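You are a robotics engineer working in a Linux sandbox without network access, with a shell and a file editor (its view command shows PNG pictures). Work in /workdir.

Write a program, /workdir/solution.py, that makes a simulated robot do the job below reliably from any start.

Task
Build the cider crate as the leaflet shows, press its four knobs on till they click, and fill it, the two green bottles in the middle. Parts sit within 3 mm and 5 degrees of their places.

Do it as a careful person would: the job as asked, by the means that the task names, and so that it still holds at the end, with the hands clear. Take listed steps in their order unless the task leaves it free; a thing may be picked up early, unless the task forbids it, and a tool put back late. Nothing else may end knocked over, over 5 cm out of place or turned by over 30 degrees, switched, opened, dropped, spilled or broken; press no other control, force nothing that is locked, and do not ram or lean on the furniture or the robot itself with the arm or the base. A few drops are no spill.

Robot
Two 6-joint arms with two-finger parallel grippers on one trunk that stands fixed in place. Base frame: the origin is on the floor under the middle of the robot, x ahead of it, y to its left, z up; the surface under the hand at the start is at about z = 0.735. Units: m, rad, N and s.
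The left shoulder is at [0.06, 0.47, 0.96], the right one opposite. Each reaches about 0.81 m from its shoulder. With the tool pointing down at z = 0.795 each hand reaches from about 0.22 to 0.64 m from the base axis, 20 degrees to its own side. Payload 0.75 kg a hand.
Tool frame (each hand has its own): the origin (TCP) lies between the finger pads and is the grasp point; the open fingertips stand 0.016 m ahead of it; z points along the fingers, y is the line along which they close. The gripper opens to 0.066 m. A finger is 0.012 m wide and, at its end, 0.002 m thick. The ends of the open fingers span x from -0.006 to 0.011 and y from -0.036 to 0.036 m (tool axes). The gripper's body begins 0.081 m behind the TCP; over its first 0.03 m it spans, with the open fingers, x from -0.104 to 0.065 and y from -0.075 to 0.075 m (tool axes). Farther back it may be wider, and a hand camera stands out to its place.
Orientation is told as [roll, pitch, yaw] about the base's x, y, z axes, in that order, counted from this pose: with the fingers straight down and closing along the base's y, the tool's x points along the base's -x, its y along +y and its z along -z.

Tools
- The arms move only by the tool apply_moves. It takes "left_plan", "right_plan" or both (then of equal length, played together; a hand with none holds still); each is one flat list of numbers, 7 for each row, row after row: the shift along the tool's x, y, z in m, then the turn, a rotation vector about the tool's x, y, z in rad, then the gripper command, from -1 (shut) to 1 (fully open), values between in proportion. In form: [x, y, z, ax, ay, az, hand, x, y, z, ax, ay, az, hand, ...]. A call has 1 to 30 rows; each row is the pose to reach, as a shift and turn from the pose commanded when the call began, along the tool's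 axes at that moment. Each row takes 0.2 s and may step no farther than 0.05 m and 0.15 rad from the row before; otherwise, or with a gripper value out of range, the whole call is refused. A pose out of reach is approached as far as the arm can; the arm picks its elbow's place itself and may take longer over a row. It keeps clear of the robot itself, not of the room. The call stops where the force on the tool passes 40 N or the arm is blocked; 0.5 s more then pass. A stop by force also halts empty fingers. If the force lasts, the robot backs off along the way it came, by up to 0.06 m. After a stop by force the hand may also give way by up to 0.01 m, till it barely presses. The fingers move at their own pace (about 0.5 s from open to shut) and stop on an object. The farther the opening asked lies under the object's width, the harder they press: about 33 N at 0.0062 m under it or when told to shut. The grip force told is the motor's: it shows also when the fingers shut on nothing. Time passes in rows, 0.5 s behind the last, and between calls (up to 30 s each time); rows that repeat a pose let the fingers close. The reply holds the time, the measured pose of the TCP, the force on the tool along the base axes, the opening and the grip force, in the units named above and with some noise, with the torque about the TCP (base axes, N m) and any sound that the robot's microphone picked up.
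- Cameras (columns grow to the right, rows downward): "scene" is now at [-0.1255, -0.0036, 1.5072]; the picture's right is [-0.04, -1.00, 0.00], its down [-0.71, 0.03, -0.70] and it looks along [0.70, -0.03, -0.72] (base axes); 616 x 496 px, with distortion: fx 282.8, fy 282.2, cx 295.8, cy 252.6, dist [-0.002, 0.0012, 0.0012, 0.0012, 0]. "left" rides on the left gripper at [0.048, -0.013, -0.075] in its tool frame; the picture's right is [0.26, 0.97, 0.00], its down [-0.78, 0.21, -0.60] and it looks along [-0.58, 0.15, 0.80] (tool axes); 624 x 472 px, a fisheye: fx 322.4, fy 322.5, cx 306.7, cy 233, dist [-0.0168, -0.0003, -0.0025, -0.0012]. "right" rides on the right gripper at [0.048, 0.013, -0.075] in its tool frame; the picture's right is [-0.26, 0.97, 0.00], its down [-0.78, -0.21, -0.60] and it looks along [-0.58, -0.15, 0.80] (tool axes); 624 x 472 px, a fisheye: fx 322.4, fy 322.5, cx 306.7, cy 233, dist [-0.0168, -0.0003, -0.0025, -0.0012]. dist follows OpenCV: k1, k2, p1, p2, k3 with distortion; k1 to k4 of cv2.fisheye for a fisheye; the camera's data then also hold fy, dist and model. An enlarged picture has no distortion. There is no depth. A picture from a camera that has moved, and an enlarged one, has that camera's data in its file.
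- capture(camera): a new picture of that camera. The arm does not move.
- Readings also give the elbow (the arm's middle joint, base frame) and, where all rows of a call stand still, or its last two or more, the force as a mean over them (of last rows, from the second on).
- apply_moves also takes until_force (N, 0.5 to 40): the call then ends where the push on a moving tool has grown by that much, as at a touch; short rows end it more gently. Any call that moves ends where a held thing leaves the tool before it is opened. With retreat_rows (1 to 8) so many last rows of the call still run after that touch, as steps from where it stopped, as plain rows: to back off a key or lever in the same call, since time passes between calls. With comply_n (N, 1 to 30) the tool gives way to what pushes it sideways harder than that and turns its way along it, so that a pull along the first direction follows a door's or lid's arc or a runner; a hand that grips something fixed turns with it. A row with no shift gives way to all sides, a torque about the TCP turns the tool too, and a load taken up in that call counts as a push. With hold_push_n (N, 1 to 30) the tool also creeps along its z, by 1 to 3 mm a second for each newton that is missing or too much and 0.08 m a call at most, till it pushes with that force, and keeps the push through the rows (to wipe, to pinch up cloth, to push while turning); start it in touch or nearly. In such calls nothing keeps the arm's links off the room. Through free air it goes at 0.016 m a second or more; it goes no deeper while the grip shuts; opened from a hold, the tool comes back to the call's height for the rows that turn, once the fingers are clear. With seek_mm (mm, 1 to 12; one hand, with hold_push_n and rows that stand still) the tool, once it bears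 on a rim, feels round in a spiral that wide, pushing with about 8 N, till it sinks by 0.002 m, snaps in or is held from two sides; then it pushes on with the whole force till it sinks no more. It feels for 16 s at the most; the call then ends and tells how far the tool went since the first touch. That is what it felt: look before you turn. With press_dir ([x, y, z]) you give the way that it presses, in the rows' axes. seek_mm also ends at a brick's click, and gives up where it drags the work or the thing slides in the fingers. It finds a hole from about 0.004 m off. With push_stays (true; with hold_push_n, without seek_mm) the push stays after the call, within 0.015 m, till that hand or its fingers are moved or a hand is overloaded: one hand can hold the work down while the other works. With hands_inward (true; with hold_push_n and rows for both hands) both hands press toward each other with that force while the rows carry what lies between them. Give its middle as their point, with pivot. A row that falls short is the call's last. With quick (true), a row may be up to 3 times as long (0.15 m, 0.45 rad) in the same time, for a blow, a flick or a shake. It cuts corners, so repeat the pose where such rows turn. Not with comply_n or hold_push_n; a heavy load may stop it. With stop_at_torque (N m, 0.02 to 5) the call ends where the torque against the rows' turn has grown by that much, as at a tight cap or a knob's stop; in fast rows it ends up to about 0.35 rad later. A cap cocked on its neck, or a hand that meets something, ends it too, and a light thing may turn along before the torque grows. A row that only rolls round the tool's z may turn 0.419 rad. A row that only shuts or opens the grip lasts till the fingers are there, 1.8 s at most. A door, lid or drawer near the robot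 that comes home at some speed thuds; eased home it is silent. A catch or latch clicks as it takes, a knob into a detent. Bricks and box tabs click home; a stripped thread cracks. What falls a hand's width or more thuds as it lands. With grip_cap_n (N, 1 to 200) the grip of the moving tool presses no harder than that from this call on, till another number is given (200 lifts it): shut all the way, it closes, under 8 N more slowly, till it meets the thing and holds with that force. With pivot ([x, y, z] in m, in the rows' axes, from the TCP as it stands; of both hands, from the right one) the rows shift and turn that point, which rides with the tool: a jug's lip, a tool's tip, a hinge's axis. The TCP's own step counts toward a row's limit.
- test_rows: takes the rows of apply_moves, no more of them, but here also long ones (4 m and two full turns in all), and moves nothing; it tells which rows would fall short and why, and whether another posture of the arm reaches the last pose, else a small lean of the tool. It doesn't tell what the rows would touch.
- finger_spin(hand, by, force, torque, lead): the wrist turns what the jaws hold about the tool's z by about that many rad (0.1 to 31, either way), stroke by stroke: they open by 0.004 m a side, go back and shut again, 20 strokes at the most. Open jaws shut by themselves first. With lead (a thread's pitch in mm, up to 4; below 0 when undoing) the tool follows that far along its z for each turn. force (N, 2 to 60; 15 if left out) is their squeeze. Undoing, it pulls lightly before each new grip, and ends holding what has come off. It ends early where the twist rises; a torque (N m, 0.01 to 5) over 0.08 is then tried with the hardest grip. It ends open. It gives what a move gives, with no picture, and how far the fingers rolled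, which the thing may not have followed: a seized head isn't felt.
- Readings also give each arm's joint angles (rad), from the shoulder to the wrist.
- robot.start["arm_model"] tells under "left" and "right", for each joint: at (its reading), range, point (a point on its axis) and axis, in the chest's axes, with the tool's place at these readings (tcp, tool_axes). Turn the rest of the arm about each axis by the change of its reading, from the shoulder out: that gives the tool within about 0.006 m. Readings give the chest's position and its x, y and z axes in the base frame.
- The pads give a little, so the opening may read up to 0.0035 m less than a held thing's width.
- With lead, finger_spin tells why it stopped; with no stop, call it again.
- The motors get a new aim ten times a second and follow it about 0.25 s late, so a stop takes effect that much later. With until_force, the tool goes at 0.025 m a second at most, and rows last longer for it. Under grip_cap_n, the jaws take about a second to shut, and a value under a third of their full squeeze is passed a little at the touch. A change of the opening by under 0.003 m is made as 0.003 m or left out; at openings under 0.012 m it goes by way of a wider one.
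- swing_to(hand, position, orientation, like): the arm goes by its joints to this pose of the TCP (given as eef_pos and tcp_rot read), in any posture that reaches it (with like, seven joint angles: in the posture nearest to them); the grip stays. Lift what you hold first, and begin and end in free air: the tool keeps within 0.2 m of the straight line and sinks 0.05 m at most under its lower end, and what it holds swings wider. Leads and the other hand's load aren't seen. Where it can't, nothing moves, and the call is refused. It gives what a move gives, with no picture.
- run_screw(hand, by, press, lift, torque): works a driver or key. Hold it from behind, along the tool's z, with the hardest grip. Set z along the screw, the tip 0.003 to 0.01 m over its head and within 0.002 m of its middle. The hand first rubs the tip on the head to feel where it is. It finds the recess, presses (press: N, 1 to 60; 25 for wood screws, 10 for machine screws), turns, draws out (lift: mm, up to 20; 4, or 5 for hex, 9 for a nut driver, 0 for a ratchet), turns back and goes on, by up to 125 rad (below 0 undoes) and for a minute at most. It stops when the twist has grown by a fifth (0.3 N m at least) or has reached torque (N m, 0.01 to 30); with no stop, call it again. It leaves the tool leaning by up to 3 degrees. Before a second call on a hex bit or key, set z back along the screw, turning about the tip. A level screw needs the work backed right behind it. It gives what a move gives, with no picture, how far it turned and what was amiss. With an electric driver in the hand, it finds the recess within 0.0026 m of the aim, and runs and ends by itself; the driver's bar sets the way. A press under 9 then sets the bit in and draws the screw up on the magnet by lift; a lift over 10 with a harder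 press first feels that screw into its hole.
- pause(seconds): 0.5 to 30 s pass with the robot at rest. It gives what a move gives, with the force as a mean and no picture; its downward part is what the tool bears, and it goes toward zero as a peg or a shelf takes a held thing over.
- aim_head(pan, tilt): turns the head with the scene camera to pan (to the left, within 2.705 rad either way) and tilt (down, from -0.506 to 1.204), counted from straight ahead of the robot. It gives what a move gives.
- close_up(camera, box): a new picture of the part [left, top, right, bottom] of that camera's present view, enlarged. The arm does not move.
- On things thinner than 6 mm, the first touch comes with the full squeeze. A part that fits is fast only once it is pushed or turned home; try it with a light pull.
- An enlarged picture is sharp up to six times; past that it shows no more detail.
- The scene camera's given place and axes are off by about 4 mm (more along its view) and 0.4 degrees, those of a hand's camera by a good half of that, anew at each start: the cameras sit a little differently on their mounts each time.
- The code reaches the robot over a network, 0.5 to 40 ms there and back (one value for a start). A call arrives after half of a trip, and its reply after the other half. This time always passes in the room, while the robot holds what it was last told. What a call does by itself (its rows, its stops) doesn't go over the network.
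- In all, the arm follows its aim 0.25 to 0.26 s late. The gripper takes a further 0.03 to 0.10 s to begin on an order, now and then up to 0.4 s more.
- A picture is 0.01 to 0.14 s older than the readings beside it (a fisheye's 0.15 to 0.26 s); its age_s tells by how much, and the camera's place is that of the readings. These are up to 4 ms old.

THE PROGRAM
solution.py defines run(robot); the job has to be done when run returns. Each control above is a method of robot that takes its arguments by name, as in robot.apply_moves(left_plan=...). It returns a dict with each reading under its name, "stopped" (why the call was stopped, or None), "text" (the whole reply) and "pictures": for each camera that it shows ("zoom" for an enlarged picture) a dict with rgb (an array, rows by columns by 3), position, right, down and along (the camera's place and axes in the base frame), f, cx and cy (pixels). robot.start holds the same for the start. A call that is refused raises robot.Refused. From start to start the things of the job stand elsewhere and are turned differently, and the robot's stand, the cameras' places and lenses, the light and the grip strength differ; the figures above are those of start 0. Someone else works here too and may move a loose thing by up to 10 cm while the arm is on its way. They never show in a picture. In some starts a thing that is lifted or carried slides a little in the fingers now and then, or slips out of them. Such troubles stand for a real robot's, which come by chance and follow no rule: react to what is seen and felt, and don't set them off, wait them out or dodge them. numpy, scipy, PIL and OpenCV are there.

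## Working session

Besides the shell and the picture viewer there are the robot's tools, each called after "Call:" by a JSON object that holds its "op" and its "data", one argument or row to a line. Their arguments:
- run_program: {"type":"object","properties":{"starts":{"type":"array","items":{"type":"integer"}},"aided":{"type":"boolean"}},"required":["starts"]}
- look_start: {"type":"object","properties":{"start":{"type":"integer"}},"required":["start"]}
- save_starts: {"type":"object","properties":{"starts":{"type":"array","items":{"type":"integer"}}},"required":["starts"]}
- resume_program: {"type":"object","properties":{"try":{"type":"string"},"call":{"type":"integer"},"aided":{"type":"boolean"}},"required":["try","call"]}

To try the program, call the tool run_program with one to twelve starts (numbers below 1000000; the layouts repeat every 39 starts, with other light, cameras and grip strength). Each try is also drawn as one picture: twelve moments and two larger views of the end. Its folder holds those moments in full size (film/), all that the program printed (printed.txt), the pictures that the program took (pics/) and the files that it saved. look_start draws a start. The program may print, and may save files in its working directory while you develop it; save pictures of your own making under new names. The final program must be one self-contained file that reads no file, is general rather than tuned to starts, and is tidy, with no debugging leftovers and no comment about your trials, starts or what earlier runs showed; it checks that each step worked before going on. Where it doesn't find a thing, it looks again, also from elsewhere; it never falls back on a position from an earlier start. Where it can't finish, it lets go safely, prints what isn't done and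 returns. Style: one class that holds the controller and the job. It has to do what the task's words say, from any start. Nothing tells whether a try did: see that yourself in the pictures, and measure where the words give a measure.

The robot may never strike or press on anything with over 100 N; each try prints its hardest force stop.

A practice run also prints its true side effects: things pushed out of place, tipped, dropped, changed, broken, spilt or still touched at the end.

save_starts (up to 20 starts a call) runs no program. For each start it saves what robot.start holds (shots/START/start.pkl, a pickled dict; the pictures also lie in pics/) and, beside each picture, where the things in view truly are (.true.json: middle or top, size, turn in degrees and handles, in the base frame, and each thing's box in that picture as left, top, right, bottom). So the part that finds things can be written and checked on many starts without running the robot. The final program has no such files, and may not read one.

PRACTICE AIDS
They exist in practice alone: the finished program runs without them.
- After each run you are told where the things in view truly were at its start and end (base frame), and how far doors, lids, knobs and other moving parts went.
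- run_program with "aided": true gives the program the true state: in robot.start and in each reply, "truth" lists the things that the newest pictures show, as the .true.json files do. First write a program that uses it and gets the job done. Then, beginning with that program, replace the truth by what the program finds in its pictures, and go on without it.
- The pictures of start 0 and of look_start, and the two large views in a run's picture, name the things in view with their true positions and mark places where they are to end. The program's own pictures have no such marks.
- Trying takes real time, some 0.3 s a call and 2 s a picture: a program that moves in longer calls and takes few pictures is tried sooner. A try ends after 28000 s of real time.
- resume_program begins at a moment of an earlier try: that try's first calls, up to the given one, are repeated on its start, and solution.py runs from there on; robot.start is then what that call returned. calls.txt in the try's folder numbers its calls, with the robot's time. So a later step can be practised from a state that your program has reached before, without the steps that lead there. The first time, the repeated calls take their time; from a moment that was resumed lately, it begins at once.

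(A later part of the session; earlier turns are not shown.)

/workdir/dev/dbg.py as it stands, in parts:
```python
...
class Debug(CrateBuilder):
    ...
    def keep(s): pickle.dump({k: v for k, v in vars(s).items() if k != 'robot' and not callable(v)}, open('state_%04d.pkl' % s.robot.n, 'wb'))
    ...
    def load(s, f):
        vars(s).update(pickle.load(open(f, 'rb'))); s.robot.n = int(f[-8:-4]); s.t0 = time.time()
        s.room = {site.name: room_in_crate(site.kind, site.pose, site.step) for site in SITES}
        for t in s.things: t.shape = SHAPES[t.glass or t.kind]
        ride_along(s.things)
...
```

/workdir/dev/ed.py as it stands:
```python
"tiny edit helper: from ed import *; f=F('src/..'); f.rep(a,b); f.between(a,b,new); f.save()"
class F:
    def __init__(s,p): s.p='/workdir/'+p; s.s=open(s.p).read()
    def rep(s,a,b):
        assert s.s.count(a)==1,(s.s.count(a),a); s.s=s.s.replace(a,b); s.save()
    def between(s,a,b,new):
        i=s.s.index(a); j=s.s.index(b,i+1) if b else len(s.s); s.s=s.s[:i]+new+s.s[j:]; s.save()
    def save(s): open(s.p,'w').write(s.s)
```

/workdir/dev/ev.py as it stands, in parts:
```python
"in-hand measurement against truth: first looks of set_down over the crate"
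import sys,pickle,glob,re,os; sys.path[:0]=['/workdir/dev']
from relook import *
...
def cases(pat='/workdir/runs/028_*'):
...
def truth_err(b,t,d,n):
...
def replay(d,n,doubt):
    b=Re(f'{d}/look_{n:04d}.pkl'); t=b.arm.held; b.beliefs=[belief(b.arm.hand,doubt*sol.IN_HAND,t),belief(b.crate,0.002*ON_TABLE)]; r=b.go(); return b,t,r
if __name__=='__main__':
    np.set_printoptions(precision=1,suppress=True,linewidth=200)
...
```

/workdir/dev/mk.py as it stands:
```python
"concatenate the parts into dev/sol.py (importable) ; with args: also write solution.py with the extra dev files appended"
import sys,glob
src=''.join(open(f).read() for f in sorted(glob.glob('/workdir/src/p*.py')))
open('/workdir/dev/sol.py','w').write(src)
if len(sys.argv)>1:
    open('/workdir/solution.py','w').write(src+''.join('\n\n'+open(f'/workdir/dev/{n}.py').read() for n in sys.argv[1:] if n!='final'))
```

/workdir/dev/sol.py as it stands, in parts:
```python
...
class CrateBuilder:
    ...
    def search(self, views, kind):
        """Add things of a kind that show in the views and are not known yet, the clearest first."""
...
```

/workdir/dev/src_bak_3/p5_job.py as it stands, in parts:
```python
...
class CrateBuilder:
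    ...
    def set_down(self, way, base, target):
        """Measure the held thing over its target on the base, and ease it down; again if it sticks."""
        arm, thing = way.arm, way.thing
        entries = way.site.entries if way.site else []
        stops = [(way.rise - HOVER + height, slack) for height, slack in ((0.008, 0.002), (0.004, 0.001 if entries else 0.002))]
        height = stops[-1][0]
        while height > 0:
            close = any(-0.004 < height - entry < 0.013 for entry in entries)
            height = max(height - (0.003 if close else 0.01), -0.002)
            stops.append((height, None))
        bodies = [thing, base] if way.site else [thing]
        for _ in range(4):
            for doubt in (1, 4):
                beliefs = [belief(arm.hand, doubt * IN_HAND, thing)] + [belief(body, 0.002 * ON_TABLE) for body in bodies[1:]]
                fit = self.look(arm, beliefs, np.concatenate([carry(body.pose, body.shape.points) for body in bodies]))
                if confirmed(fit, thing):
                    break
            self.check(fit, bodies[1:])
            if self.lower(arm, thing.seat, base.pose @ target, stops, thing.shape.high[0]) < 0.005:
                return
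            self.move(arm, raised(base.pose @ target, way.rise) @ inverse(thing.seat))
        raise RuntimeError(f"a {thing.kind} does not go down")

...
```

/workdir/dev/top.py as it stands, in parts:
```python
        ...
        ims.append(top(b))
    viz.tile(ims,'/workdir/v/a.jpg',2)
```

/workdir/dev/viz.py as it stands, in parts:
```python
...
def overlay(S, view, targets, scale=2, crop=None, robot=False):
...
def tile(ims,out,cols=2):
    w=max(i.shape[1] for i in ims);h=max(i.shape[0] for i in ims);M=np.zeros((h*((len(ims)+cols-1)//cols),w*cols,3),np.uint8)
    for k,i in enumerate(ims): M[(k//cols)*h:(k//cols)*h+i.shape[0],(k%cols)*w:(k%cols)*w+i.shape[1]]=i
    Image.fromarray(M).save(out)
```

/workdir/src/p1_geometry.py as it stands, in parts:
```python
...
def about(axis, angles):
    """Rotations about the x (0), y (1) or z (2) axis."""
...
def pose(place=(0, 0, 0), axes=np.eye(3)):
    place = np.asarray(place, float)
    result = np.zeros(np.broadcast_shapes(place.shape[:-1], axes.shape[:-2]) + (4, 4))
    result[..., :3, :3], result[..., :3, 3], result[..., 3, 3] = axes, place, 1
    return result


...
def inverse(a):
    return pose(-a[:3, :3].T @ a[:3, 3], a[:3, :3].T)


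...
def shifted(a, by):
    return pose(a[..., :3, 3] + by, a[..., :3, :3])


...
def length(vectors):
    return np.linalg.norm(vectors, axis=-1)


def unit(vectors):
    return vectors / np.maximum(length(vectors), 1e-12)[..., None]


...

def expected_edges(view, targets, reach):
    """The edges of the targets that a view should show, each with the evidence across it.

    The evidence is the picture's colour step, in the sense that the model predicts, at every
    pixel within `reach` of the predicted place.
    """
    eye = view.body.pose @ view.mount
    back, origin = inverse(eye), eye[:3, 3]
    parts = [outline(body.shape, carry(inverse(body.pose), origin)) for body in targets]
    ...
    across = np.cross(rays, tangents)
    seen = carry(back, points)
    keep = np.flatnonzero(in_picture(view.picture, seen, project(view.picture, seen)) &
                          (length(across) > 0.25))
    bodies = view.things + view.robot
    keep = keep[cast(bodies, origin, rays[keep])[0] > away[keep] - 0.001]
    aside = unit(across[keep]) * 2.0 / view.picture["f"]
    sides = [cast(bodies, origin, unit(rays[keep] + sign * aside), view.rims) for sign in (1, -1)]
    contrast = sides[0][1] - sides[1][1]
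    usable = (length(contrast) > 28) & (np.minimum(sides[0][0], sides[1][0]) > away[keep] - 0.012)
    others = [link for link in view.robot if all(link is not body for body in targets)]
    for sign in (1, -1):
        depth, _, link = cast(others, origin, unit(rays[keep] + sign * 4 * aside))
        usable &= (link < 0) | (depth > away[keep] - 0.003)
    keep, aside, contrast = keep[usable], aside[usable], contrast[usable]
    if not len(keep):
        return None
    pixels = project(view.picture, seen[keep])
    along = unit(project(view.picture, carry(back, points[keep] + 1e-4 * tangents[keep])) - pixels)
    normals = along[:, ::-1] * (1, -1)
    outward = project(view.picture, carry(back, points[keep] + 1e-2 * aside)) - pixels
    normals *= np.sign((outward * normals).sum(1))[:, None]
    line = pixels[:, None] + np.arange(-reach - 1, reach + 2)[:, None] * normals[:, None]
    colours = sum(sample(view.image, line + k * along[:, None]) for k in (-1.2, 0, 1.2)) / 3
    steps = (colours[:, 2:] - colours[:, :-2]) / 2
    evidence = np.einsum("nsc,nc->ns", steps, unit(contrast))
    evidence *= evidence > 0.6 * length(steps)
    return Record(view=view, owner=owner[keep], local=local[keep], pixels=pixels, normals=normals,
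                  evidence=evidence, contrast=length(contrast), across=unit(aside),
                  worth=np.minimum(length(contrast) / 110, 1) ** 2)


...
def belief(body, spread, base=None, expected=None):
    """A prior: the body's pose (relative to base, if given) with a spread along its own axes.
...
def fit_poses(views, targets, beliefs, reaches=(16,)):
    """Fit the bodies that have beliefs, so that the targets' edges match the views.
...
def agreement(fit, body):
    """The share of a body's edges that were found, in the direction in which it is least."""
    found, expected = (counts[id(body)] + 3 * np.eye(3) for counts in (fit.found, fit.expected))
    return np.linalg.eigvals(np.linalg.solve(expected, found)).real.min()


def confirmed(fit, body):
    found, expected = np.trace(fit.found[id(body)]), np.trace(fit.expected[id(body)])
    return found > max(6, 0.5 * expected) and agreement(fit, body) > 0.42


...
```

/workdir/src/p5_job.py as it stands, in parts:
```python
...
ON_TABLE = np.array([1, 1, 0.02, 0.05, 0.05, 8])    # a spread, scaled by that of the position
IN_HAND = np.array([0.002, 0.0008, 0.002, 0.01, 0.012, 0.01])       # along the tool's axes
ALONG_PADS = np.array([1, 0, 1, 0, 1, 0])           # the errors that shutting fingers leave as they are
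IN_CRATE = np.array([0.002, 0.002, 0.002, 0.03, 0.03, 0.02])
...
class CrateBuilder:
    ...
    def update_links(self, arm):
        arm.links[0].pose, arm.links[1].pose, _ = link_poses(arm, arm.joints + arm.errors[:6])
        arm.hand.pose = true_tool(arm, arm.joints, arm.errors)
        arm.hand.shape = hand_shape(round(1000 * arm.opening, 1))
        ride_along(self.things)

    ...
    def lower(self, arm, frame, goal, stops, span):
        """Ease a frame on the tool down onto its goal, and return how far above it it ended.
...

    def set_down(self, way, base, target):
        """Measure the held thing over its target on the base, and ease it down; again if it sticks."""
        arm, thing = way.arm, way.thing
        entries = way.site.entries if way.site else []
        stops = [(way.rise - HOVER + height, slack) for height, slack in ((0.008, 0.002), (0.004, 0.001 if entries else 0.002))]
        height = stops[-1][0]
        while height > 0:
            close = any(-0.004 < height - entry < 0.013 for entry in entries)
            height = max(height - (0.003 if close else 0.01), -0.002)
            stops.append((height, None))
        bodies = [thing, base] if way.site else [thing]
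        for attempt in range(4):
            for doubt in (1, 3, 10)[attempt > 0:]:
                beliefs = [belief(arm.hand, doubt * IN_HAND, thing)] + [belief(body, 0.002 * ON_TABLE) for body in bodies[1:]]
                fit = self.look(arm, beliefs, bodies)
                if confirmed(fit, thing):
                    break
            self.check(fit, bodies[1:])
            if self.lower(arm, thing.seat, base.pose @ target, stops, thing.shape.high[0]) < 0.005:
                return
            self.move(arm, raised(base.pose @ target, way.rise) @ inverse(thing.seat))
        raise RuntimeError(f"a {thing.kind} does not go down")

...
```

```bash
cd /workdir && cat v/e2.txt; (OMP_NUM_THREADS=1 python dev/ev.py short > v/e1.txt 2>&1 &  OMP_NUM_THREADS=1 python dev/ev.py long > v/e3.txt 2>&1; wait); grep -h -E "^\(|again" v/e1.txt v/e3.txt; awk '!/^\(/' v/e1.txt v/e3.txt | python -c "
import sys,re
for l in sys.stdin:
    p=l.split('|'); a=float(p[1].split()[-1]); e=[float(x) for x in re.search(r'\[(.*?)\]',p[1])[1].split()]
    if 'again' not in l and (a<.45 or max(map(abs,e[:3]))>1.9): print(l.strip())"
```

```text
50 669 bo  tilt 0/1 [ 0.2 -0.1 -0.1 0. ] 31/63 0.47 | [ 1.8 0.9 -0.4 0. ] 39/58 0.60 | [1.2 0.6 0.9 0. ] 29/65 0.31
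50 713 bo  tilt 1/2 [ 0.5 -0.2 0.2 0. ] 37/80 0.35 | [-0.6 -0.3 0.1 0. ] 48/79 0.50 | [ 0.5 -1.2 1.5 0. ] 45/79 0.43
50 746 bo  tilt 2/2 [-0.8 -0.5 0.3 0. ] 32/68 0.44 | [ 0.3 -0.1 0.5 0. ] 41/70 0.55 | [0.3 0.5 0.6 0. ] 42/70 0.58
50 780 bo  tilt 1/0 [ 0.5 0.5 -0.2 0. ] 52/92 0.53 | [ 0.2 0.9 -0. 0. ] 52/90 0.55 | [-0.1 1.1 0.8 0. ] 51/90 0.44
50 812 bo  tilt 1/2 [-1. -0.1 0.5 0. ] 29/76 0.38 | [-0.5 0.4 2. 0. ] 37/77 0.38 | [ 1.3 1.3 -0. 0. ] 44/77 0.51
50 849 bo  tilt 2/2 [-0.5 -0.1 0.2 0. ] 18/49 0.40 | [-2.4 -0.1 -0. 0. ] 26/42 0.59 | [-3. -0.1 0.1 0. ] 24/43 0.56
55 591 bo  tilt 1/2 [-1.8 1. 0.3 0. ] 32/75 0.40 | [-1.7 1.9 0.8 0. ] 48/75 0.56 | [-2.1 2.4 0.9 0. ] 50/76 0.59
55 625 bo  tilt 1/2 [-0.1 -1.6 -1. 0. ] 44/98 0.35 | [-0. -2. 0.5 0. ] 60/97 0.55 | [-0.5 -0. 0.3 0. ] 59/89 0.54
55 659 bo  tilt 0/1 [-1.1 1.2 -0.8 0. ] 27/70 0.30 | [-1. 1.4 0.2 0. ] 46/70 0.63 | [-0.7 1.3 0.3 0. ] 48/70 0.65
55 692 bo again tilt 1/1 [ 0.2 -0.5 -0.3 0. ] 41/89 0.34 | [-1. -0.6 -0.1 0. ] 55/85 0.43 | [-1.2 -0.2 -0.7 0. ] 53/85 0.51
55 728 bo  tilt 3/3 [-0.5 0.1 -1.1 0. ] 66/92 0.59 | [-0.5 0.4 -0.8 0. ] 68/91 0.57 | [-0.5 0.5 -0.7 0. ] 68/91 0.59
55 764 bo  tilt 2/2 [ 0.6 0.2 -1.8 0. ] 65/98 0.65 | [ 0.8 1. -0.8 0. ] 59/100 0.54 | [ 0.8 0.9 -0.8 0. ] 61/99 0.57
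55 794 bo  tilt 1/2 [-0.6 1.3 0.1 0. ] 28/63 0.39 | [-3.3 0.4 1.3 0. ] 35/66 0.52 | [-3.9 0.4 1.6 0. ] 37/66 0.56
62 568 bo  tilt 1/2 [-1.2 0.5 -0.7 0. ] 40/91 0.43 | [-0. 1.1 -0.6 0. ] 44/85 0.50 | [-1.4 1.1 0.1 0. ] 56/91 0.54
62 602 bo  tilt 1/2 [-1.1 -0.6 -0.6 0. ] 57/99 0.45 | [-0.1 -0.2 0.6 0. ] 75/97 0.66 | [0.3 0.1 0.8 0. ] 76/95 0.71
62 633 bo  tilt 0/0 [-0.9 0.5 0.6 0. ] 34/76 0.39 | [0. 0.9 0.6 0. ] 43/77 0.48 | [-1.3 0.5 4.1 0. ] 39/79 0.48
62 670 bo  tilt 1/1 [-0.1 -0.5 -1.3 0. ] 40/92 0.38 | [-1.1 -0.3 -0.9 0. ] 56/92 0.51 | [-1.3 -0.2 -0.9 0. ] 55/91 0.55
62 701 bo  tilt 1/2 [-0.9 1.5 -1.4 0. ] 28/73 0.35 | [-2.1 0.9 -0.5 0. ] 35/70 0.50 | [-2. 0.9 1.6 0. ] 36/70 0.31
62 767 bo  tilt 0/2 [-1.2 0.8 0.1 0. ] 27/71 0.37 | [-0.3 0.4 0.9 0. ] 43/71 0.50 | [0.7 0.1 1. 0. ] 46/71 0.52
62 798 bo  tilt 2/3 [ 0.9 1. -1.3 0. ] 9/56 0.17 | [ 3.3 1.6 -0.6 0. ] 32/57 0.43 | [-1.6 0.7 2.5 0. ] 31/48 0.43
62 818 bo again tilt 2/2 [-3.1 0.2 -0.3 0. ] 21/53 0.33 | [-1.5 -0.8 -1. 0. ] 28/59 0.50 | [ 0.4 -0.1 0.2 0. ] 37/61 0.49
62 834 bo again tilt 10/3 [ 6. -0.1 -0.3 0. ] 19/62 0.31 | [ 6.1 -0. 1.1 0. ] 26/58 0.43 | [1.8 0.2 0.3 0. ] 37/63 0.55
62 845 bo again tilt 11/2 [ 6.2 -0.8 -1.1 0. ] 18/56 0.38 | [ 4.1 -1. -0.6 0. ] 28/49 0.59 | [ 4.4 -0.3 0.3 0. ] 29/54 0.55
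('bottle', False, 0.02) 4 mean [ 2.3 -0.3 -0.5  0. ] rms [4.6 0.5 0.6 0. ] max [6.2 0.8 1.1 0. ]
('bottle', False, 1) 4 mean [ 2.  -0.6 -0.2  0. ] rms [3.8 0.7 0.8 0. ] max [6.1 1.  1.1 0. ]
('bottle', False, 3) 4 mean [ 1.3 -0.1  0.   0. ] rms [2.4 0.2 0.4 0. ] max [4.4 0.3 0.7 0. ]
('bottle', True, 0.02) 19 mean [-0.5  0.3 -0.4  0. ] rms [0.9 0.8 0.8 0. ] max [1.8 1.6 1.8 0. ]
('bottle', True, 1) 19 mean [-0.4  0.5  0.2  0. ] rms [1.5 1.  0.8 0. ] max [3.3 2.  2.  0. ]
('bottle', True, 3) 19 mean [-0.7  0.6  0.8  0. ] rms [1.6 0.9 1.4 0. ] max [3.9 2.4 4.1 0. ]
('short', True, 0.02) 36 mean [-0.2 -0.1 -0.  -0.2] rms [0.7 0.6 1.  0.6] max [2.  1.5 4.4 1.1]
('short', True, 1) 36 mean [-0.3 -0.1 -0.1 -0.1] rms [0.7 0.7 0.7 0.4] max [2.  1.7 2.4 1.1]
('short', True, 3) 36 mean [-0.3 -0.2 -0.  -0.2] rms [0.7 0.8 0.7 0.6] max [2.  1.7 2.1 2.1]
('long', True, 0.02) 34 mean [-0.1 -0.2 -0.1 -0.1] rms [1.  0.6 0.8 0.4] max [2.7 1.2 2.1 1.1]
('long', True, 1) 34 mean [-0.2 -0.1 -0.  -0. ] rms [1.  0.5 0.8 0.4] max [2.4 1.3 1.7 0.7]
('long', True, 3) 34 mean [-0.2 -0.2  0.  -0.1] rms [1.  0.6 0.9 0.4] max [2.3 1.8 1.8 1.1]
43 208 sh  tilt 0/0 [-1.5 1.1 0.6 -0.5] 133/147 0.83 | [-2. 1.2 0.7 -0.3] 139/152 0.82 | [-2. 1.3 0.7 -0.3] 139/152 0.82
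66 350 sh  tilt 4/2 [-0.9 0.2 1.7 0. ] 29/146 0.17 | [-0.9 -0.3 0.2 -1.1] 102/144 0.36 | [-1.5 -1.7 1.6 -2.1] 102/148 0.31
76 564 sh  tilt 4/1 [-2. -0.4 4.4 0.3] 8/84 0.10 | [-1.8 -1.6 2.4 -0.4] 23/83 0.28 | [-1.5 -1.4 1.6 -1.9] 35/85 0.30
43 273 lo  tilt 1/1 [-1.9 0.4 -0.4 -0.6] 114/121 0.91 | [-2.1 0.4 -0.1 -0.6] 112/120 0.91 | [-2.3 0.3 0.1 -0.6] 112/119 0.91
50 261 lo  tilt 1/0 [ 1.6 0.1 -2.1 -0.1] 127/137 0.90 | [ 2.1 0.3 -1.7 -0. ] 128/135 0.93 | [ 2. 0.4 -1.6 -0. ] 127/138 0.90
55 275 lo  tilt 0/0 [-2.5 0. 0.8 0.2] 115/134 0.82 | [-2.2 0.1 0.5 0.3] 127/139 0.91 | [-1.9 0.1 0.3 0.3] 125/136 0.91
72 361 lo  tilt 0/0 [-2.7 -0.3 1.9 0. ] 81/132 0.54 | [-2.4 0. 1.6 0.2] 102/131 0.72 | [-1.3 -0.1 0.5 0.2] 97/129 0.68
```

```bash
cd /workdir; cp -r src dev/src_bak_4; python - <<'E'
import sys; sys.path.insert(0,'/workdir/dev')
from ed import *
f=F('src/p1_geometry.py')
f.rep('''def expected_edges(view''','''def hue(colours):
    """What is left of colours when their brightness is taken out; shade does not change it."""
    logs = np.log(colours + 25)
    return logs - logs.mean(-1, keepdims=True)


HUE_GAIN, HUE_LEAST, HUE_NOISE = 330.0, 0.15, 2.0


def expected_edges(view''')
f.rep('''    contrast = sides[0][1] - sides[1][1]
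    usable = (length(contrast) > 28) &''','''    contrast, tint = sides[0][1] - sides[1][1], hue(sides[0][1]) - hue(sides[1][1])
    tint *= HUE_GAIN * (length(tint) > HUE_LEAST)[:, None]
    clearness = np.maximum(length(contrast), length(tint))
    usable = (clearness > 28) &''')
f.rep('''    keep, aside, contrast = keep[usable], aside[usable], contrast[usable]
''','''    keep, aside, contrast, tint, clearness = (values[usable] for values in (keep, aside, contrast, tint, clearness))
''')
f.rep('''    steps = (colours[:, 2:] - colours[:, :-2]) / 2
    evidence = np.einsum("nsc,nc->ns", steps, unit(contrast))
    evidence *= evidence > 0.6 * length(steps)
''','''    evidence = 0.0
    for values, sense, noise in ((colours, contrast, 0.0), (HUE_GAIN * hue(colours), tint, HUE_NOISE)):
        steps = (values[:, 2:] - values[:, :-2]) / 2
        step = np.einsum("nsc,nc->ns", steps, unit(sense))
        evidence = np.maximum(evidence, (step - noise) * (step > 0.6 * length(steps)))
''')
f.rep('''contrast=length(contrast), across=unit(aside),
                  worth=np.minimum(length(contrast) / 110, 1) ** 2)''','''contrast=clearness, across=unit(aside),
                  worth=np.minimum(clearness / 110, 1) ** 2)''')
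E
python dev/mk.py; cat > dev/ev2.py <<'E'
"edge-model variants against truth"
from ev import *
import multiprocessing as mp
C=[c for c in cases() if c[3]>8 and not (c[0].endswith('49') and c[1]>130)]
C=[c for i,c in enumerate(C) if c[2] in('divider','bottle') or i%3==0]
def one(a):
    (d,n,k,rows),sets=a
    for key,v in sets.items(): setattr(sol,key,v)
    b,t,r=replay(d,n,1); e=truth_err(b,t,d,n); sh=lambda r,t:np.trace(r.found[id(t)])/np.trace(r.expected[id(t)])
    if e is None: return None
    out=[*e[:3],sh(r,t),agreement(r,t),np.trace(r.expected[id(t)]),sh(r,b.crate)]
    P=t.pose; W=[]
    for s in ((.006,.005,.004),(-.006,-.005,.005)):
        t.pose=shifted(P,s); W.append(sh(fit_poses(r.views,[t],[belief(t,np.full(6,1e-5))],()),t))
    return k,out+[np.mean(W)]
if __name__=='__main__':
    np.set_printoptions(precision=2,suppress=True,linewidth=200)
    with mp.Pool(2) as p:
        for sets in eval(sys.argv[1]):
            R=[r for r in p.map(one,[(c,sets) for c in C]) if r]; print(sets)
            for k in ('divider','short','long','bottle'):
                E=np.array([v for kk,v in R if kk==k]); print('   %-8s'%k,'rms',np.sqrt((E[:,:3]**2).mean(0)),'share %.2f min %.2f agr %.2f min %.2f n %.0f crate %.2f wrong %.2f'%(E[:,3].mean(),E[:,3].min(),E[:,4].mean(),E[:,4].min(),*E[:,5:].mean(0)),flush=True)
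E
cd dev; time OMP_NUM_THREADS=1 python ev2.py "[dict(HUE_GAIN=0),dict(HUE_GAIN=330,HUE_NOISE=2.0),dict(HUE_GAIN=330,HUE_NOISE=4.0),dict(HUE_GAIN=220,HUE_NOISE=1.0)]"
```

```text
{'HUE_GAIN': 0}
   divider  rms [0.6  0.57 0.48] share 0.61 min 0.33 agr 0.54 min 0.34 n 100 crate 0.84 wrong 0.06
   short    rms [0.8  0.85 0.53] share 0.87 min 0.71 agr 0.77 min 0.36 n 159 crate 0.80 wrong 0.10
   long     rms [0.85 0.45 0.84] share 0.89 min 0.76 agr 0.87 min 0.72 n 191 crate 0.78 wrong 0.09
   bottle   rms [1.48 0.99 0.79] share 0.60 min 0.48 agr 0.53 min 0.38 n 78 crate 0.78 wrong 0.18
{'HUE_GAIN': 330, 'HUE_NOISE': 2.0}
   divider  rms [0.62 0.55 0.42] share 0.89 min 0.77 agr 0.81 min 0.63 n 121 crate 0.90 wrong 0.05
   short    rms [0.79 0.81 0.54] share 0.95 min 0.81 agr 0.89 min 0.47 n 196 crate 0.89 wrong 0.10
   long     rms [0.85 0.42 0.83] share 0.89 min 0.76 agr 0.85 min 0.73 n 200 crate 0.89 wrong 0.09
   bottle   rms [1.02 0.86 0.73] share 0.61 min 0.43 agr 0.54 min 0.37 n 126 crate 0.87 wrong 0.18
{'HUE_GAIN': 330, 'HUE_NOISE': 4.0}
   divider  rms [0.63 0.54 0.42] share 0.90 min 0.77 agr 0.81 min 0.63 n 121 crate 0.89 wrong 0.05
   short    rms [0.81 0.85 0.63] share 0.95 min 0.88 agr 0.90 min 0.54 n 197 crate 0.89 wrong 0.10
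   long     rms [0.86 0.42 0.84] share 0.89 min 0.77 agr 0.85 min 0.73 n 200 crate 0.89 wrong 0.09
   bottle   rms [1.06 0.9  0.71] share 0.60 min 0.40 agr 0.53 min 0.30 n 127 crate 0.87 wrong 0.16
{'HUE_GAIN': 220, 'HUE_NOISE': 1.0}
   divider  rms [0.61 0.54 0.39] share 0.88 min 0.76 agr 0.79 min 0.62 n 100 crate 0.89 wrong 0.05
   short    rms [0.81 0.81 0.55] share 0.94 min 0.79 agr 0.89 min 0.42 n 194 crate 0.89 wrong 0.10
   long     rms [0.84 0.42 0.83] share 0.90 min 0.77 agr 0.88 min 0.73 n 192 crate 0.89 wrong 0.09
   bottle   rms [1.06 0.95 0.75] share 0.60 min 0.43 agr 0.53 min 0.37 n 111 crate 0.87 wrong 0.17
real	0m53.388s
user	1m37.254s
sys	0m3.072s
```

```bash
cd /workdir/dev; OMP_NUM_THREADS=1 python ev2.py "[dict(HUE_LEAST=0.1,HUE_NOISE=3.0),dict(HUE_LEAST=0.2,HUE_NOISE=3.0)]"; python - <<'E'
from ev import *
ims=[]
for d,n in (('50',849),('62',798)):
    b,t,r=replay('/workdir/runs/028_start'+d,n,1); ims+=[viz.overlay(S,v,[t,b.arm.hand],1) for v in r.views]
viz.tile(ims,'/workdir/v/a.jpg',2)
E
```

```text
{'HUE_LEAST': 0.1, 'HUE_NOISE': 3.0}
   divider  rms [0.63 0.54 0.41] share 0.89 min 0.77 agr 0.81 min 0.63 n 121 crate 0.90 wrong 0.05
   short    rms [0.81 0.8  0.52] share 0.94 min 0.79 agr 0.89 min 0.40 n 197 crate 0.89 wrong 0.10
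   long     rms [0.85 0.48 0.82] share 0.89 min 0.76 agr 0.85 min 0.73 n 201 crate 0.89 wrong 0.10
   bottle   rms [0.79 0.9  0.91] share 0.60 min 0.35 agr 0.51 min 0.32 n 128 crate 0.87 wrong 0.17
{'HUE_LEAST': 0.2, 'HUE_NOISE': 3.0}
   divider  rms [0.63 0.54 0.45] share 0.89 min 0.77 agr 0.81 min 0.63 n 121 crate 0.88 wrong 0.05
   short    rms [0.81 0.85 0.64] share 0.95 min 0.86 agr 0.90 min 0.56 n 196 crate 0.86 wrong 0.10
   long     rms [0.85 0.42 0.83] share 0.89 min 0.76 agr 0.85 min 0.73 n 199 crate 0.86 wrong 0.09
   bottle   rms [1.22 0.96 0.85] share 0.60 min 0.41 agr 0.53 min 0.37 n 127 crate 0.84 wrong 0.17
```

View /workdir/v/a.jpg

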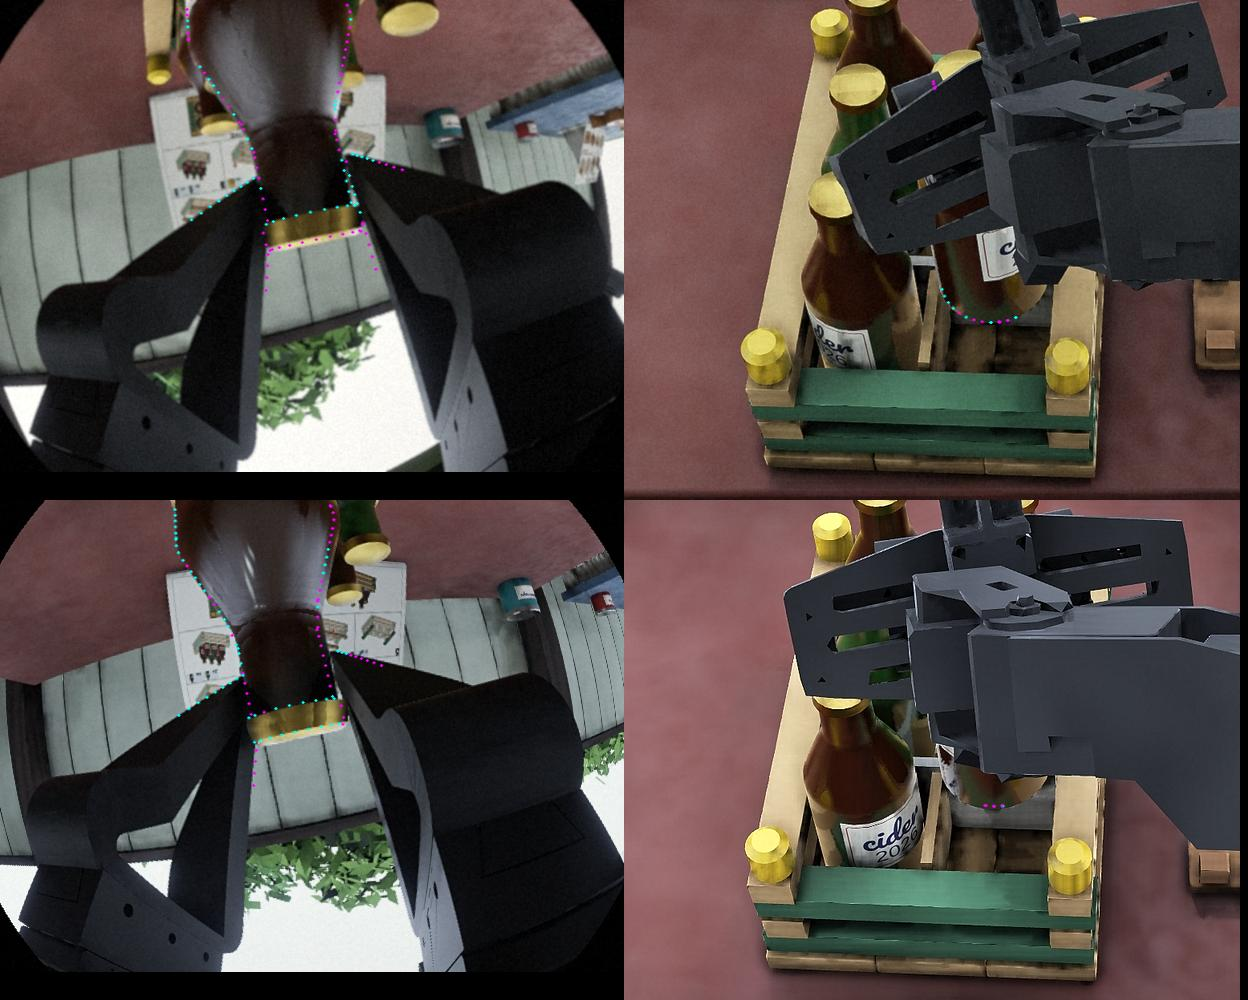

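```bash
cd /workdir && cat > dev/tr.py <<'E'
"truth of dividers and bottles in the crate's frame over an aided run"
import sys,pickle,glob,os,numpy as np
for d in sorted(glob.glob(sys.argv[1])):
    last={}; out=[]; B={}
    for f in sorted(glob.glob(d+'/truth_*.pkl')):
        T=pickle.load(open(f,'rb')); n=int(f[-8:-4]); c=[t for t in T if t['name']=='crate floor']
        if not c: continue
        c=c[0]; a=np.radians(c['yaw']); R=np.array([[np.cos(a),-np.sin(a)],[np.sin(a),np.cos(a)]])
        for t in T:
            p=1e3*np.subtract(t['centre'],c['centre']); x,y=p[:2]@R
            if 'divider' in t['name'] and abs(abs(x)-34)<12 and abs(y)<12 and p[2]<10:
                v=(round((t['yaw']-c['yaw'])%180-90),round(p[2]+6)); k=x>0
                if k not in last or abs(v[0]-last[k][0])>1 or abs(v[1]-last[k][1])>1: out.append('%d:%s%d°%s'%(n,'AB'[int(k)],v[0],'' if abs(v[1])<2 else ' z%d'%v[1])); last[k]=v
            if 'bottle' in t['name'] and abs(x)<90 and abs(y)<50 and p[2]<55:
                k=(round(x/68),int(np.sign(y))); B[k]='(%.1f %.1f%s)'%(x-68*k[0],y-34*k[1],' t%d'%t['tilt'] if t['tilt'] else '')
    print(d[-8:],' '.join(out),'|',' '.join(B.values()))
E
python dev/tr.py 'runs/028_*'
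```

```text
_start41 158:B0° 220:A0° | 
_start43 134:B0° 163:A0° | 
_start49  | 
_start50 111:A0° 141:B-1° 654:B2° | (2.1 2.7) (-1.2 -0.0) (-1.2 -0.4) (1.2 1.4) (-0.8 -1.0)
_start55 131:A0° 161:B0° | (-1.4 -3.2) (2.5 -2.8) (-0.6 -2.0) (-1.4 -0.8) (-1.6 -0.2) (2.6 0.0)
_start57 68:B0° 97:A0° | 
_start61 109:B0° 140:A-1° 562:A1° | 
_start62 123:A0° 154:B0° 865:A-11° 893:B3° 893:A-7° 908:A-4° | (-0.8 -0.4) (-1.2 0.4) (0.8 0.0) (2.3 -1.6) (-12.7 -4.5 t15)
_start66 117:A-4° 150:B-1° | 
_start72 119:A0° 154:B0° | 
_start73  | 
_start76 118:A-1° 156:B-1° 216:A-3° | 
```

```bash
cd /workdir && python - <<'E'
import sys; sys.path.insert(0,'/workdir/dev')
from ed import *
f=F('src/p1_geometry.py')
f.rep('''HUE_GAIN, HUE_LEAST, HUE_NOISE = 330.0, 0.15, 2.0


''','')
f.rep('''    logs = np.log(colours + 25)
''','''    logs = 330 * np.log(colours + 25)
''')
f.rep('''    tint *= HUE_GAIN * (length(tint) > HUE_LEAST)[:, None]
''','''    tint *= length(tint)[:, None] > 40
''')
f.rep('''(HUE_GAIN * hue(colours), tint, HUE_NOISE)''','''(hue(colours), tint, 2.5)''')
f.rep('''def confirmed(fit, body):''','''def support(fit, body):
    """A score by which to choose between fits of a body."""
    return np.trace(fit.found[id(body)] - 0.4 * fit.expected[id(body)])


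def confirmed(fit, body):''')
f=F('src/p5_job.py')
f.rep('''IN_HAND = np.array([0.002, 0.0008, 0.002, 0.01, 0.012, 0.01])       # along the tool's axes
''','''IN_HAND = np.array([0.001, 0.0006, 0.001, 0.006, 0.007, 0.006])     # along the tool's axes
SLIDING = np.array([0.004, 0.0006, 0.004, 0.01, 0.05, 0.01])
''')
f.rep('''    def set_down(self, way''','''    def measure_held(self, arm, bases):
        """Measure the held thing against the bases, and test whether it has slid between the pads."""
        thing = arm.held
        beliefs = [belief(arm.hand, IN_HAND, thing)] + [belief(base, 0.002 * ON_TABLE) for base in bases]
        fit = self.look(arm, beliefs, [thing, *bases])
        seat, best = thing.seat, support(fit, thing) + 0.12 * np.trace(fit.expected[id(thing)]) + 3
        for swing in (0, -0.12, 0.12, -0.24, 0.24)[:5 * (agreement(fit, thing) < 0.75)]:
            thing.pose = arm.hand.pose @ pose(axes=about(1, swing)) @ seat
            beliefs = [belief(arm.hand, 0.01 * IN_HAND), belief(arm.hand, SLIDING, thing)]
            other = fit_poses(fit.views, [thing], beliefs, (30, 12))
            if support(other, thing) > best:
                thing.seat, best = inverse(arm.hand.pose) @ thing.pose, support(other, thing)
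        self.update_links(arm)
        self.check(fit, bases)

    def set_down(self, way''')
f.between('''        bodies = [thing, base] if way.site else [thing]
''','''            if self.lower(arm, thing.seat''','''        for _ in range(4):
            self.measure_held(arm, [base] if way.site else [])
''')
E
grep -n "for _ in range(4)" -A6 src/p5_job.py; python dev/mk.py; cat > dev/ev3.py <<'E'
"measure_held against truth"
from ev import *
import multiprocessing as mp,time
class R3(Re):
    def check(s,fit,needed): s.fit=fit
    def look(s,*a):
        r=super().look(*a); s.seat0=s.arm.held.seat; s.first=(r.found[id(s.arm.held)],r.expected[id(s.arm.held)]); return r
def one(a):
    d,n,k,rows=a; b=R3(f'{d}/look_{n:04d}.pkl'); t=b.arm.held; t0=time.time(); b.measure_held(b.arm,[b.crate]); t0=time.time()-t0; e=truth_err(b,t,d,n)
    if e is None: return None
    r=fit_poses(b.fit.views,[t],[belief(t,np.full(6,1e-5))],())
    return a,e,t.seat is not b.seat0,'%d/%d -> %d/%d'%(*map(np.trace,b.first),np.trace(r.found[id(t)]),np.trace(r.expected[id(t)])),t0
if __name__=='__main__':
    np.set_printoptions(precision=1,suppress=True,linewidth=200)
    with mp.Pool(2) as p: R=[r for r in p.map(one,cases(*sys.argv[1:])) if r]
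    for (d,n,k,rows),e,sl,txt,t in R:
        if sl or np.abs(e[:3]).max()>2.2 or abs(e[4]-e[5])>2: print(d[-2:],n,k,'again'*(rows<=8),'SLID'*sl,e,txt)
    for k in ('divider','short','long','bottle'):
        E=np.array([r[1][:4] for r in R if r[0][2]==k and r[0][3]>8 and not r[2] and np.abs(r[1][:3]).max()<8]); print(k,len(E),np.sqrt((E**2).mean(0)).round(2),'%.1fs'%np.mean([r[4] for r in R if r[0][2]==k]))
E
cd dev; OMP_NUM_THREADS=1 python ev3.py
```

```text
719:        for _ in range(4):
720-            self.measure_held(arm, [base] if way.site else [])
721-            if self.lower(arm, thing.seat, base.pose @ target, stops, thing.shape.high[0]) < 0.005:
722-                return
723-            self.move(arm, raised(base.pose @ target, way.rise) @ inverse(thing.seat))
724-        raise RuntimeError(f"a {thing.kind} does not go down")
725-
49 142 divider again SLID [-1.  -0.2  1.1  0.  10.  10. ] 15/36 -> 22/27
49 157 divider again SLID [-3.1 -1.5  5.4 -0.7 11.   9.6] 9/42 -> 15/28
49 174 divider again  [ 2.6 -0.1 -5.8 -2.6 12.   0.3] 15/47 -> 15/46
49 195 divider   [ 5.2 -3.7 -4.9 -1.2 17.   0.2] 9/39 -> 8/38
49 229 divider  SLID [-1.3  0.8  4.   0.2 10.   8.1] 19/49 -> 34/45
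49 251 divider again SLID [-10.7   3.   18.1   2.    2.    6.1] 13/42 -> 23/40
62 701 bottle  SLID [ 0.5 -1.  -1.3  0.   1.   1.3] 53/110 -> 71/98
62 818 bottle again  [-3.6  0.4  0.1  0.   2.   0.5] 52/91 -> 49/83
62 834 bottle again  [ 5.7  0.9  0.4  0.  10.   0.3] 35/91 -> 32/82
62 845 bottle again SLID [-1.8 -0.5 -0.7  0.  11.   8. ] 29/85 -> 46/83
66 350 short  SLID [-0.5 -0.2  0.1 -0.3  4.   3.3] 110/187 -> 137/167
72 361 long   [-2.2 -0.   1.2  0.2  0.   0.6] 105/137 -> 100/131
76 564 short  SLID [ 1.8 -0.3 -0.5  0.2  4.   4.2] 11/92 -> 65/78
divider 20 [1.3 1.  1.1 0.4] 0.4s
short 34 [0.7 0.6 0.6 0.4] 0.3s
long 34 [0.9 0.5 0.7 0.4] 0.4s
bottle 18 [0.8 0.8 0.6 0. ] 0.9s
```

```bash
cd /workdir && for s in 76 41; do echo == $s; grep -E "WAY|TROUBLE|SURVEY|STOPPED|~~" runs/028_start$s/log.txt | sed -E 's/ +/ /g; s/ tilt 0.0//g; s/ 0.7350//g; s/ yaw//g; s/head \[[^]]*\] //; s/RuntimeError//; s/(\.[0-9]{3})[0-9]/\1/g' | cut -c1-175 | tail -n +6; done
```

```text
== 76
[118 194s] WAY right divider (0, 0.034, 0) cost 0.6 lean 12 (0.388 -0.284 0.743 -0.3) (0.337 0.017 0.749 0.7)
[156 236s] WAY left short (1, 0.11, 0) cost 0.9 lean 10 (0.567 0.393 -130.7) (0.339 0.093 0.749 -179.8)
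[194 291s] WAY left short - RELAY cost 8.8 lean 40 (0.575 0.209 179.6) (0.515 -0.100 120.0)
[216 319s] WAY right short (1, -0.11, 0) cost 3.1 lean 0 (0.513 -0.101 119.5) (0.340 -0.126 0.749 -180.0)
[221 338s] TROUBLE ('a short is not where it was') 
[229 349s] SURVEY new [('short', '(0.583 -0.162 -60.9)')] gone [] moved [] missing []
[229 349s] WAY right crate - RELAY cost 0.8 lean 12 (0.340 -0.016 90.1) (0.366 -0.016 -0.0)
[232 387s] TROUBLE ('a crate is not where it was') 
[240 399s] SURVEY new [] gone [] moved [] missing []
[240 399s] WAY right crate - RELAY cost 0.8 lean 12 (0.340 -0.016 90.1) (0.366 -0.016 -0.0)
[243 437s] TROUBLE ('a crate is not where it was') 
[251 448s] SURVEY new [] gone [] moved [] missing []
[251 448s] WAY right crate - RELAY cost 0.8 lean 12 (0.340 -0.016 90.1) (0.366 -0.016 -0.0)
[254 486s] TROUBLE ('a crate is not where it was') 
[262 498s] SURVEY new [] gone [] moved [] missing []
[262 498s] WAY right crate - RELAY cost 1.4 lean 0 (0.340 -0.016 90.1) (0.366 -0.016 180.0)
[289 560s] WAY right bottle - RELAY cost 4.1 lean 10 (0.548 -0.274 -0.0) (0.290 -0.600 15.0)
[312 597s] WAY right bottle - RELAY cost 5.8 lean 45 (0.646 -0.272 0.0) (0.565 -0.700 15.0)
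[336 632s] TROUBLE ('there is no way to bring a short to its place') 
[343 641s] SURVEY new [] gone [] moved [] missing []
[343 641s] WAY right crate - RELAY cost 0.8 lean 12 (0.364 -0.016 179.8) (0.330 -0.016 -90.0)
[364 698s] WAY left short (1, -0.11, 0) cost 1.1 lean 10 (0.511 0.152 -177.2) (0.332 0.093 0.749 180.0)
[397 746s] WAY right long (2, 0, -0.076) cost 0.1 lean 0 (0.439 -0.524 -120.2) (0.256 -0.016 0.767 -90.1)
 !! call 409 apply_moves STOPPED stopped in row 4 (right hand): the held thing left the tool; the commanded pose is now the measured one
[410 771s] TROUBLE ('the right arm was stopped: stopped in row 4 (right hand): the held thing left the tool; the commanded pose is now the measured one') 
[417 779s] SURVEY new [] gone [] moved [('long', [5.6, -7.3]), ('bottle', [3.6, 2.7])] missing []
[417 779s] WAY right long (2, 0, -0.076) cost 0.1 lean 0 (0.441 -0.532 -112.0) (0.256 -0.016 0.767 -90.0)
[426 820s] TROUBLE ('the fingers closed to 0.016 m on a long') 
[434 830s] SURVEY new [] gone [] moved [('long', [0.7, -8.3])] missing []
[434 830s] WAY right long (2, 0, -0.076) cost 0.2 lean 0 (0.565 -0.575 -149.9) (0.256 -0.016 0.767 -90.0)
[468 904s] WAY right long (2, 0, 0.076) cost 0.5 lean 10 (0.441 -0.531 -111.4) (0.409 -0.016 0.767 -90.5)
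[471 914s] TROUBLE ('a long is not where it was') 
[479 924s] SURVEY new [('long', '(0.441 -0.532 -111.5)')] gone [] moved [] missing []
[479 924s] WAY right long (2, 0, 0.076) cost 0.5 lean 10 (0.441 -0.532 -111.5) (0.408 -0.016 0.767 -90.2)
[482 952s] TROUBLE ('a long is not where it was') 
[490 961s] SURVEY new [('long', '(0.441 -0.531 -111.5)')] gone [] moved [] missing []
[490 961s] WAY right long (2, 0, 0.076) cost 0.5 lean 10 (0.441 -0.531 -111.5) (0.409 -0.015 0.767 -90.3)
[497 997s] TROUBLE ('the fingers closed to 0.016 m on a long') 
[505 1007s] SURVEY new [('long', '(0.440 -0.531 -111.5)')] gone [] moved [] missing []
[505 1007s] WAY right long (2, 0, 0.076) cost 0.5 lean 10 (0.440 -0.531 -111.5) (0.409 -0.015 0.767 -90.2)
[512 1041s] TROUBLE ('the fingers closed to 0.016 m on a long') 
[520 1050s] SURVEY new [('long', '(0.438 -0.530 -111.6)')] gone [] moved [] missing []
[520 1050s] WAY left long (2, 0, 0.076) cost 1.4 lean 10 (0.339 0.282 0.734 -95.7) (0.409 -0.015 0.767 89.7)
[552 1116s] WAY left short (3, -0.11, 0) cost 1.1 lean 30 (0.690 0.259 -4.1) (0.334 0.094 0.785 -0.4)
[583 1151s] TROUBLE ('there is no way to bring a short to its place') 
[591 1163s] SURVEY new [] gone [] moved [] missing []
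[591 1163s] TROUBLE ('there is no way to bring a short to its place') 
[596 1180s] SURVEY new [] gone [] moved [] missing []
[596 1180s] TROUBLE ('there is no way to bring a short to its place') 
[601 1197s] SURVEY new [] gone [] moved [] missing []
[601 1197s] TROUBLE ('there is no way to bring a short to its place') 
[606 1212s] SURVEY new [] gone [] moved [] missing []
[606 1212s] TROUBLE ('there is no way to bring a short to its place') 
[611 1228s] SURVEY new [] gone [] moved [] missing []
[611 1228s] TROUBLE ('there is no way to bring a short to its place') 
[616 1244s] SURVEY new [] gone [] moved [] missing []
[616 1244s] TROUBLE ('there is no way to bring a short to its place') 
== 41
[68 131s] WAY right crate - RELAY cost 1.7 lean 35 (0.492 -0.046 88.5) (0.330 0.002 90.0)
[71 151s] TROUBLE ('a crate is not where it was') 
[79 164s] SURVEY new [('rack', '(0.339 -0.255 -0.3)')] gone [('rack', '(0.339 -0.255 -0.4)')] moved [('crate', [85.1, -29.3])] missing []
[79 164s] WAY right bottle - RELAY cost 3.8 lean 0 (0.495 -0.233 0.0) (0.265 -0.125 -0.0)
[101 203s] WAY right crate - RELAY cost 9.3 lean 35 (0.577 -0.070 88.7) (0.438 -0.052 135.0)
[124 242s] WAY right divider (0, -0.034, 0) cost 0.7 lean 0 (0.339 -0.230 0.743 -0.3) (0.461 -0.076 0.749 45.3)
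[158 283s] WAY right divider (0, 0.034, 0) cost 0.6 lean 0 (0.339 -0.280 0.743 -0.3) (0.416 -0.025 0.749 45.8)
[220 352s] WAY left short (1, 0.11, 0) cost 0.9 lean 10 (0.525 0.195 -176.5) (0.370 0.033 0.748 44.3)
[257 407s] TROUBLE ('there is no way to bring a short to its place') 
[265 419s] SURVEY new [] gone [] moved [('bottle', [0.2, -3.9])] missing []
[265 419s] WAY left short - RELAY cost 4.0 lean 20 (0.543 0.117 -178.8) (0.590 0.525 150.0)
[285 457s] WAY left crate - RELAY cost 4.8 lean 35 (0.446 -0.044 0.734 134.1) (0.366 0.020 180.0)
[289 466s] TROUBLE ('the fingers did not get down round a crate') 
[297 478s] SURVEY new [] gone [] moved [] missing []
[297 478s] WAY left crate - RELAY cost 4.8 lean 35 (0.446 -0.044 0.734 134.1) (0.366 0.020 180.0)
[319 523s] TROUBLE ('there is no way to bring a short to its place') 
[327 535s] SURVEY new [] gone [] moved [] missing []
[327 535s] WAY right crate - RELAY cost 2.9 lean 12 (0.366 0.017 179.8) (0.420 -0.070 -90.0)
[349 584s] WAY left short (1, -0.11, 0) cost 1.4 lean 0 (0.532 0.356 -25.2) (0.419 0.040 0.749 -179.7)
[388 640s] WAY right long (2, 0, -0.076) cost 0.3 lean 0 (0.518 -0.525 -120.0) (0.343 -0.069 0.767 -89.6)
[420 689s] WAY left long (2, 0, 0.076) cost 6.3 lean 30 (0.368 0.267 -94.4) (0.495 -0.068 0.767 -89.4)
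[435 718s] TROUBLE ('a bottle is not where it was') 
[442 730s] SURVEY new [('bottle', '(0.596 -0.254 0.0)')] gone [] moved [('bottle', [2.4, 4.8])] missing []
[442 730s] WAY left long - RELAY cost 2.6 lean 30 (0.306 0.551 0.992 -0.6 tilt 29.6) (0.515 0.675 -30.0)
 ~~ call 451 heard: thud ['stopped', 'text', 'time', 'chest position', 'chest axes', 'head pan, tilt', 'heard', 'truth', 'pictures']
[456 754s] TROUBLE ('a long is not where it was put') 
[463 764s] SURVEY new [] gone [] moved [] missing ['long']
[490 842s] TROUBLE ('a long is not to be found') 
[496 849s] SURVEY new [] gone [] moved [] missing ['long']
[523 928s] TROUBLE ('a long is not to be found') 
[529 934s] SURVEY new [] gone [] moved [] missing ['long']
[556 1013s] TROUBLE ('a long is not to be found') 
[562 1019s] SURVEY new [] gone [] moved [] missing ['long']
[589 1098s] TROUBLE ('a long is not to be found') 
[595 1104s] SURVEY new [] gone [] moved [] missing ['long']
[622 1184s] TROUBLE ('a long is not to be found') 
```

```bash
cd /workdir && grep -h -B3 "left the tool" runs/0*/log.txt | grep -v TROUBLE | grep -E "STOPPED|rows" | sed -E 's/ +/ /g' | cut -c1-120 | tail -30; for d in runs/0*; do [ -f $d/log.txt ] && grep -q "left the tool" $d/log.txt && { echo $d; awk '/WAY/{w=$0} /STOPPED.*left the tool/{print substr(w,1,70)}' $d/log.txt; }; done; grep -E "REHEARSE" runs/028_start41/log.txt runs/028_start76/log.txt -h | grep -vE " [0-9]{3,4}\.[0-9] " | sed -E 's/ +/ /g; s/ tilt 0.0//g; s/ 0.7350//g; s/ yaw//g' | tr '\n' ' ' | cut -c1-2500
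```

```text
[328 492s] l 1 rows z 22.8 miss [ 1.5 -0.9 0.8] [-4.2 -7.6 0. ] F [-4.5 1.5 4.9] open 35.6
[329 493s] l 1 rows z 20.0 miss [-0.4 1.6 -2. ] [8.2 6.1 5.5] F [-7.7 4.9 4. ] open 35.6
 !! call 331 apply_moves STOPPED stopped in row 5 (left hand): the held thing left the tool; the commanded pose is now t
[406 765s] r 1 rows z 20.5 miss [-1.2 -0.4 0.4] [1.4 3.4 1.9] F [ 2.2 -0.3 4.4] open 35.7
[408 768s] r 4 rows z 45.4 miss [ 0. -1.3 0.4] [-0.6 -3.7 -6. ] F [ 7.9 -1. -7.5] open 21.1
 !! call 409 apply_moves STOPPED stopped in row 4 (right hand): the held thing left the tool; the commanded pose is now 
runs/017_start0
[322 482s] WAY left short (3, -0.11, 0) cost 1.9 lean 30 (0.5201 0.313
runs/028_start76
[397 746s] WAY right long (2, 0, -0.076)  cost 0.1 lean 0 (0.4390 -0.5
[15 32s] REHEARSE (0.3300 0.0020 90.0) 57.6 22s [68 131s] REHEARSE (0.3300 0.0020 90.0) 53.3 6s [265 419s] REHEARSE (0.3660 0.0200 0.0) 35.8 7s [297 478s] REHEARSE (0.3660 0.0200 0.0) 31.9 3s [327 535s] REHEARSE (0.4200 -0.0700 90.0) 38.9 4s [442 730s] REHEARSE (0.3660 0.0200 0.0) 35.8 3s [15 32s] REHEARSE (0.3300 -0.0160 90.0) 54.3 24s 
```

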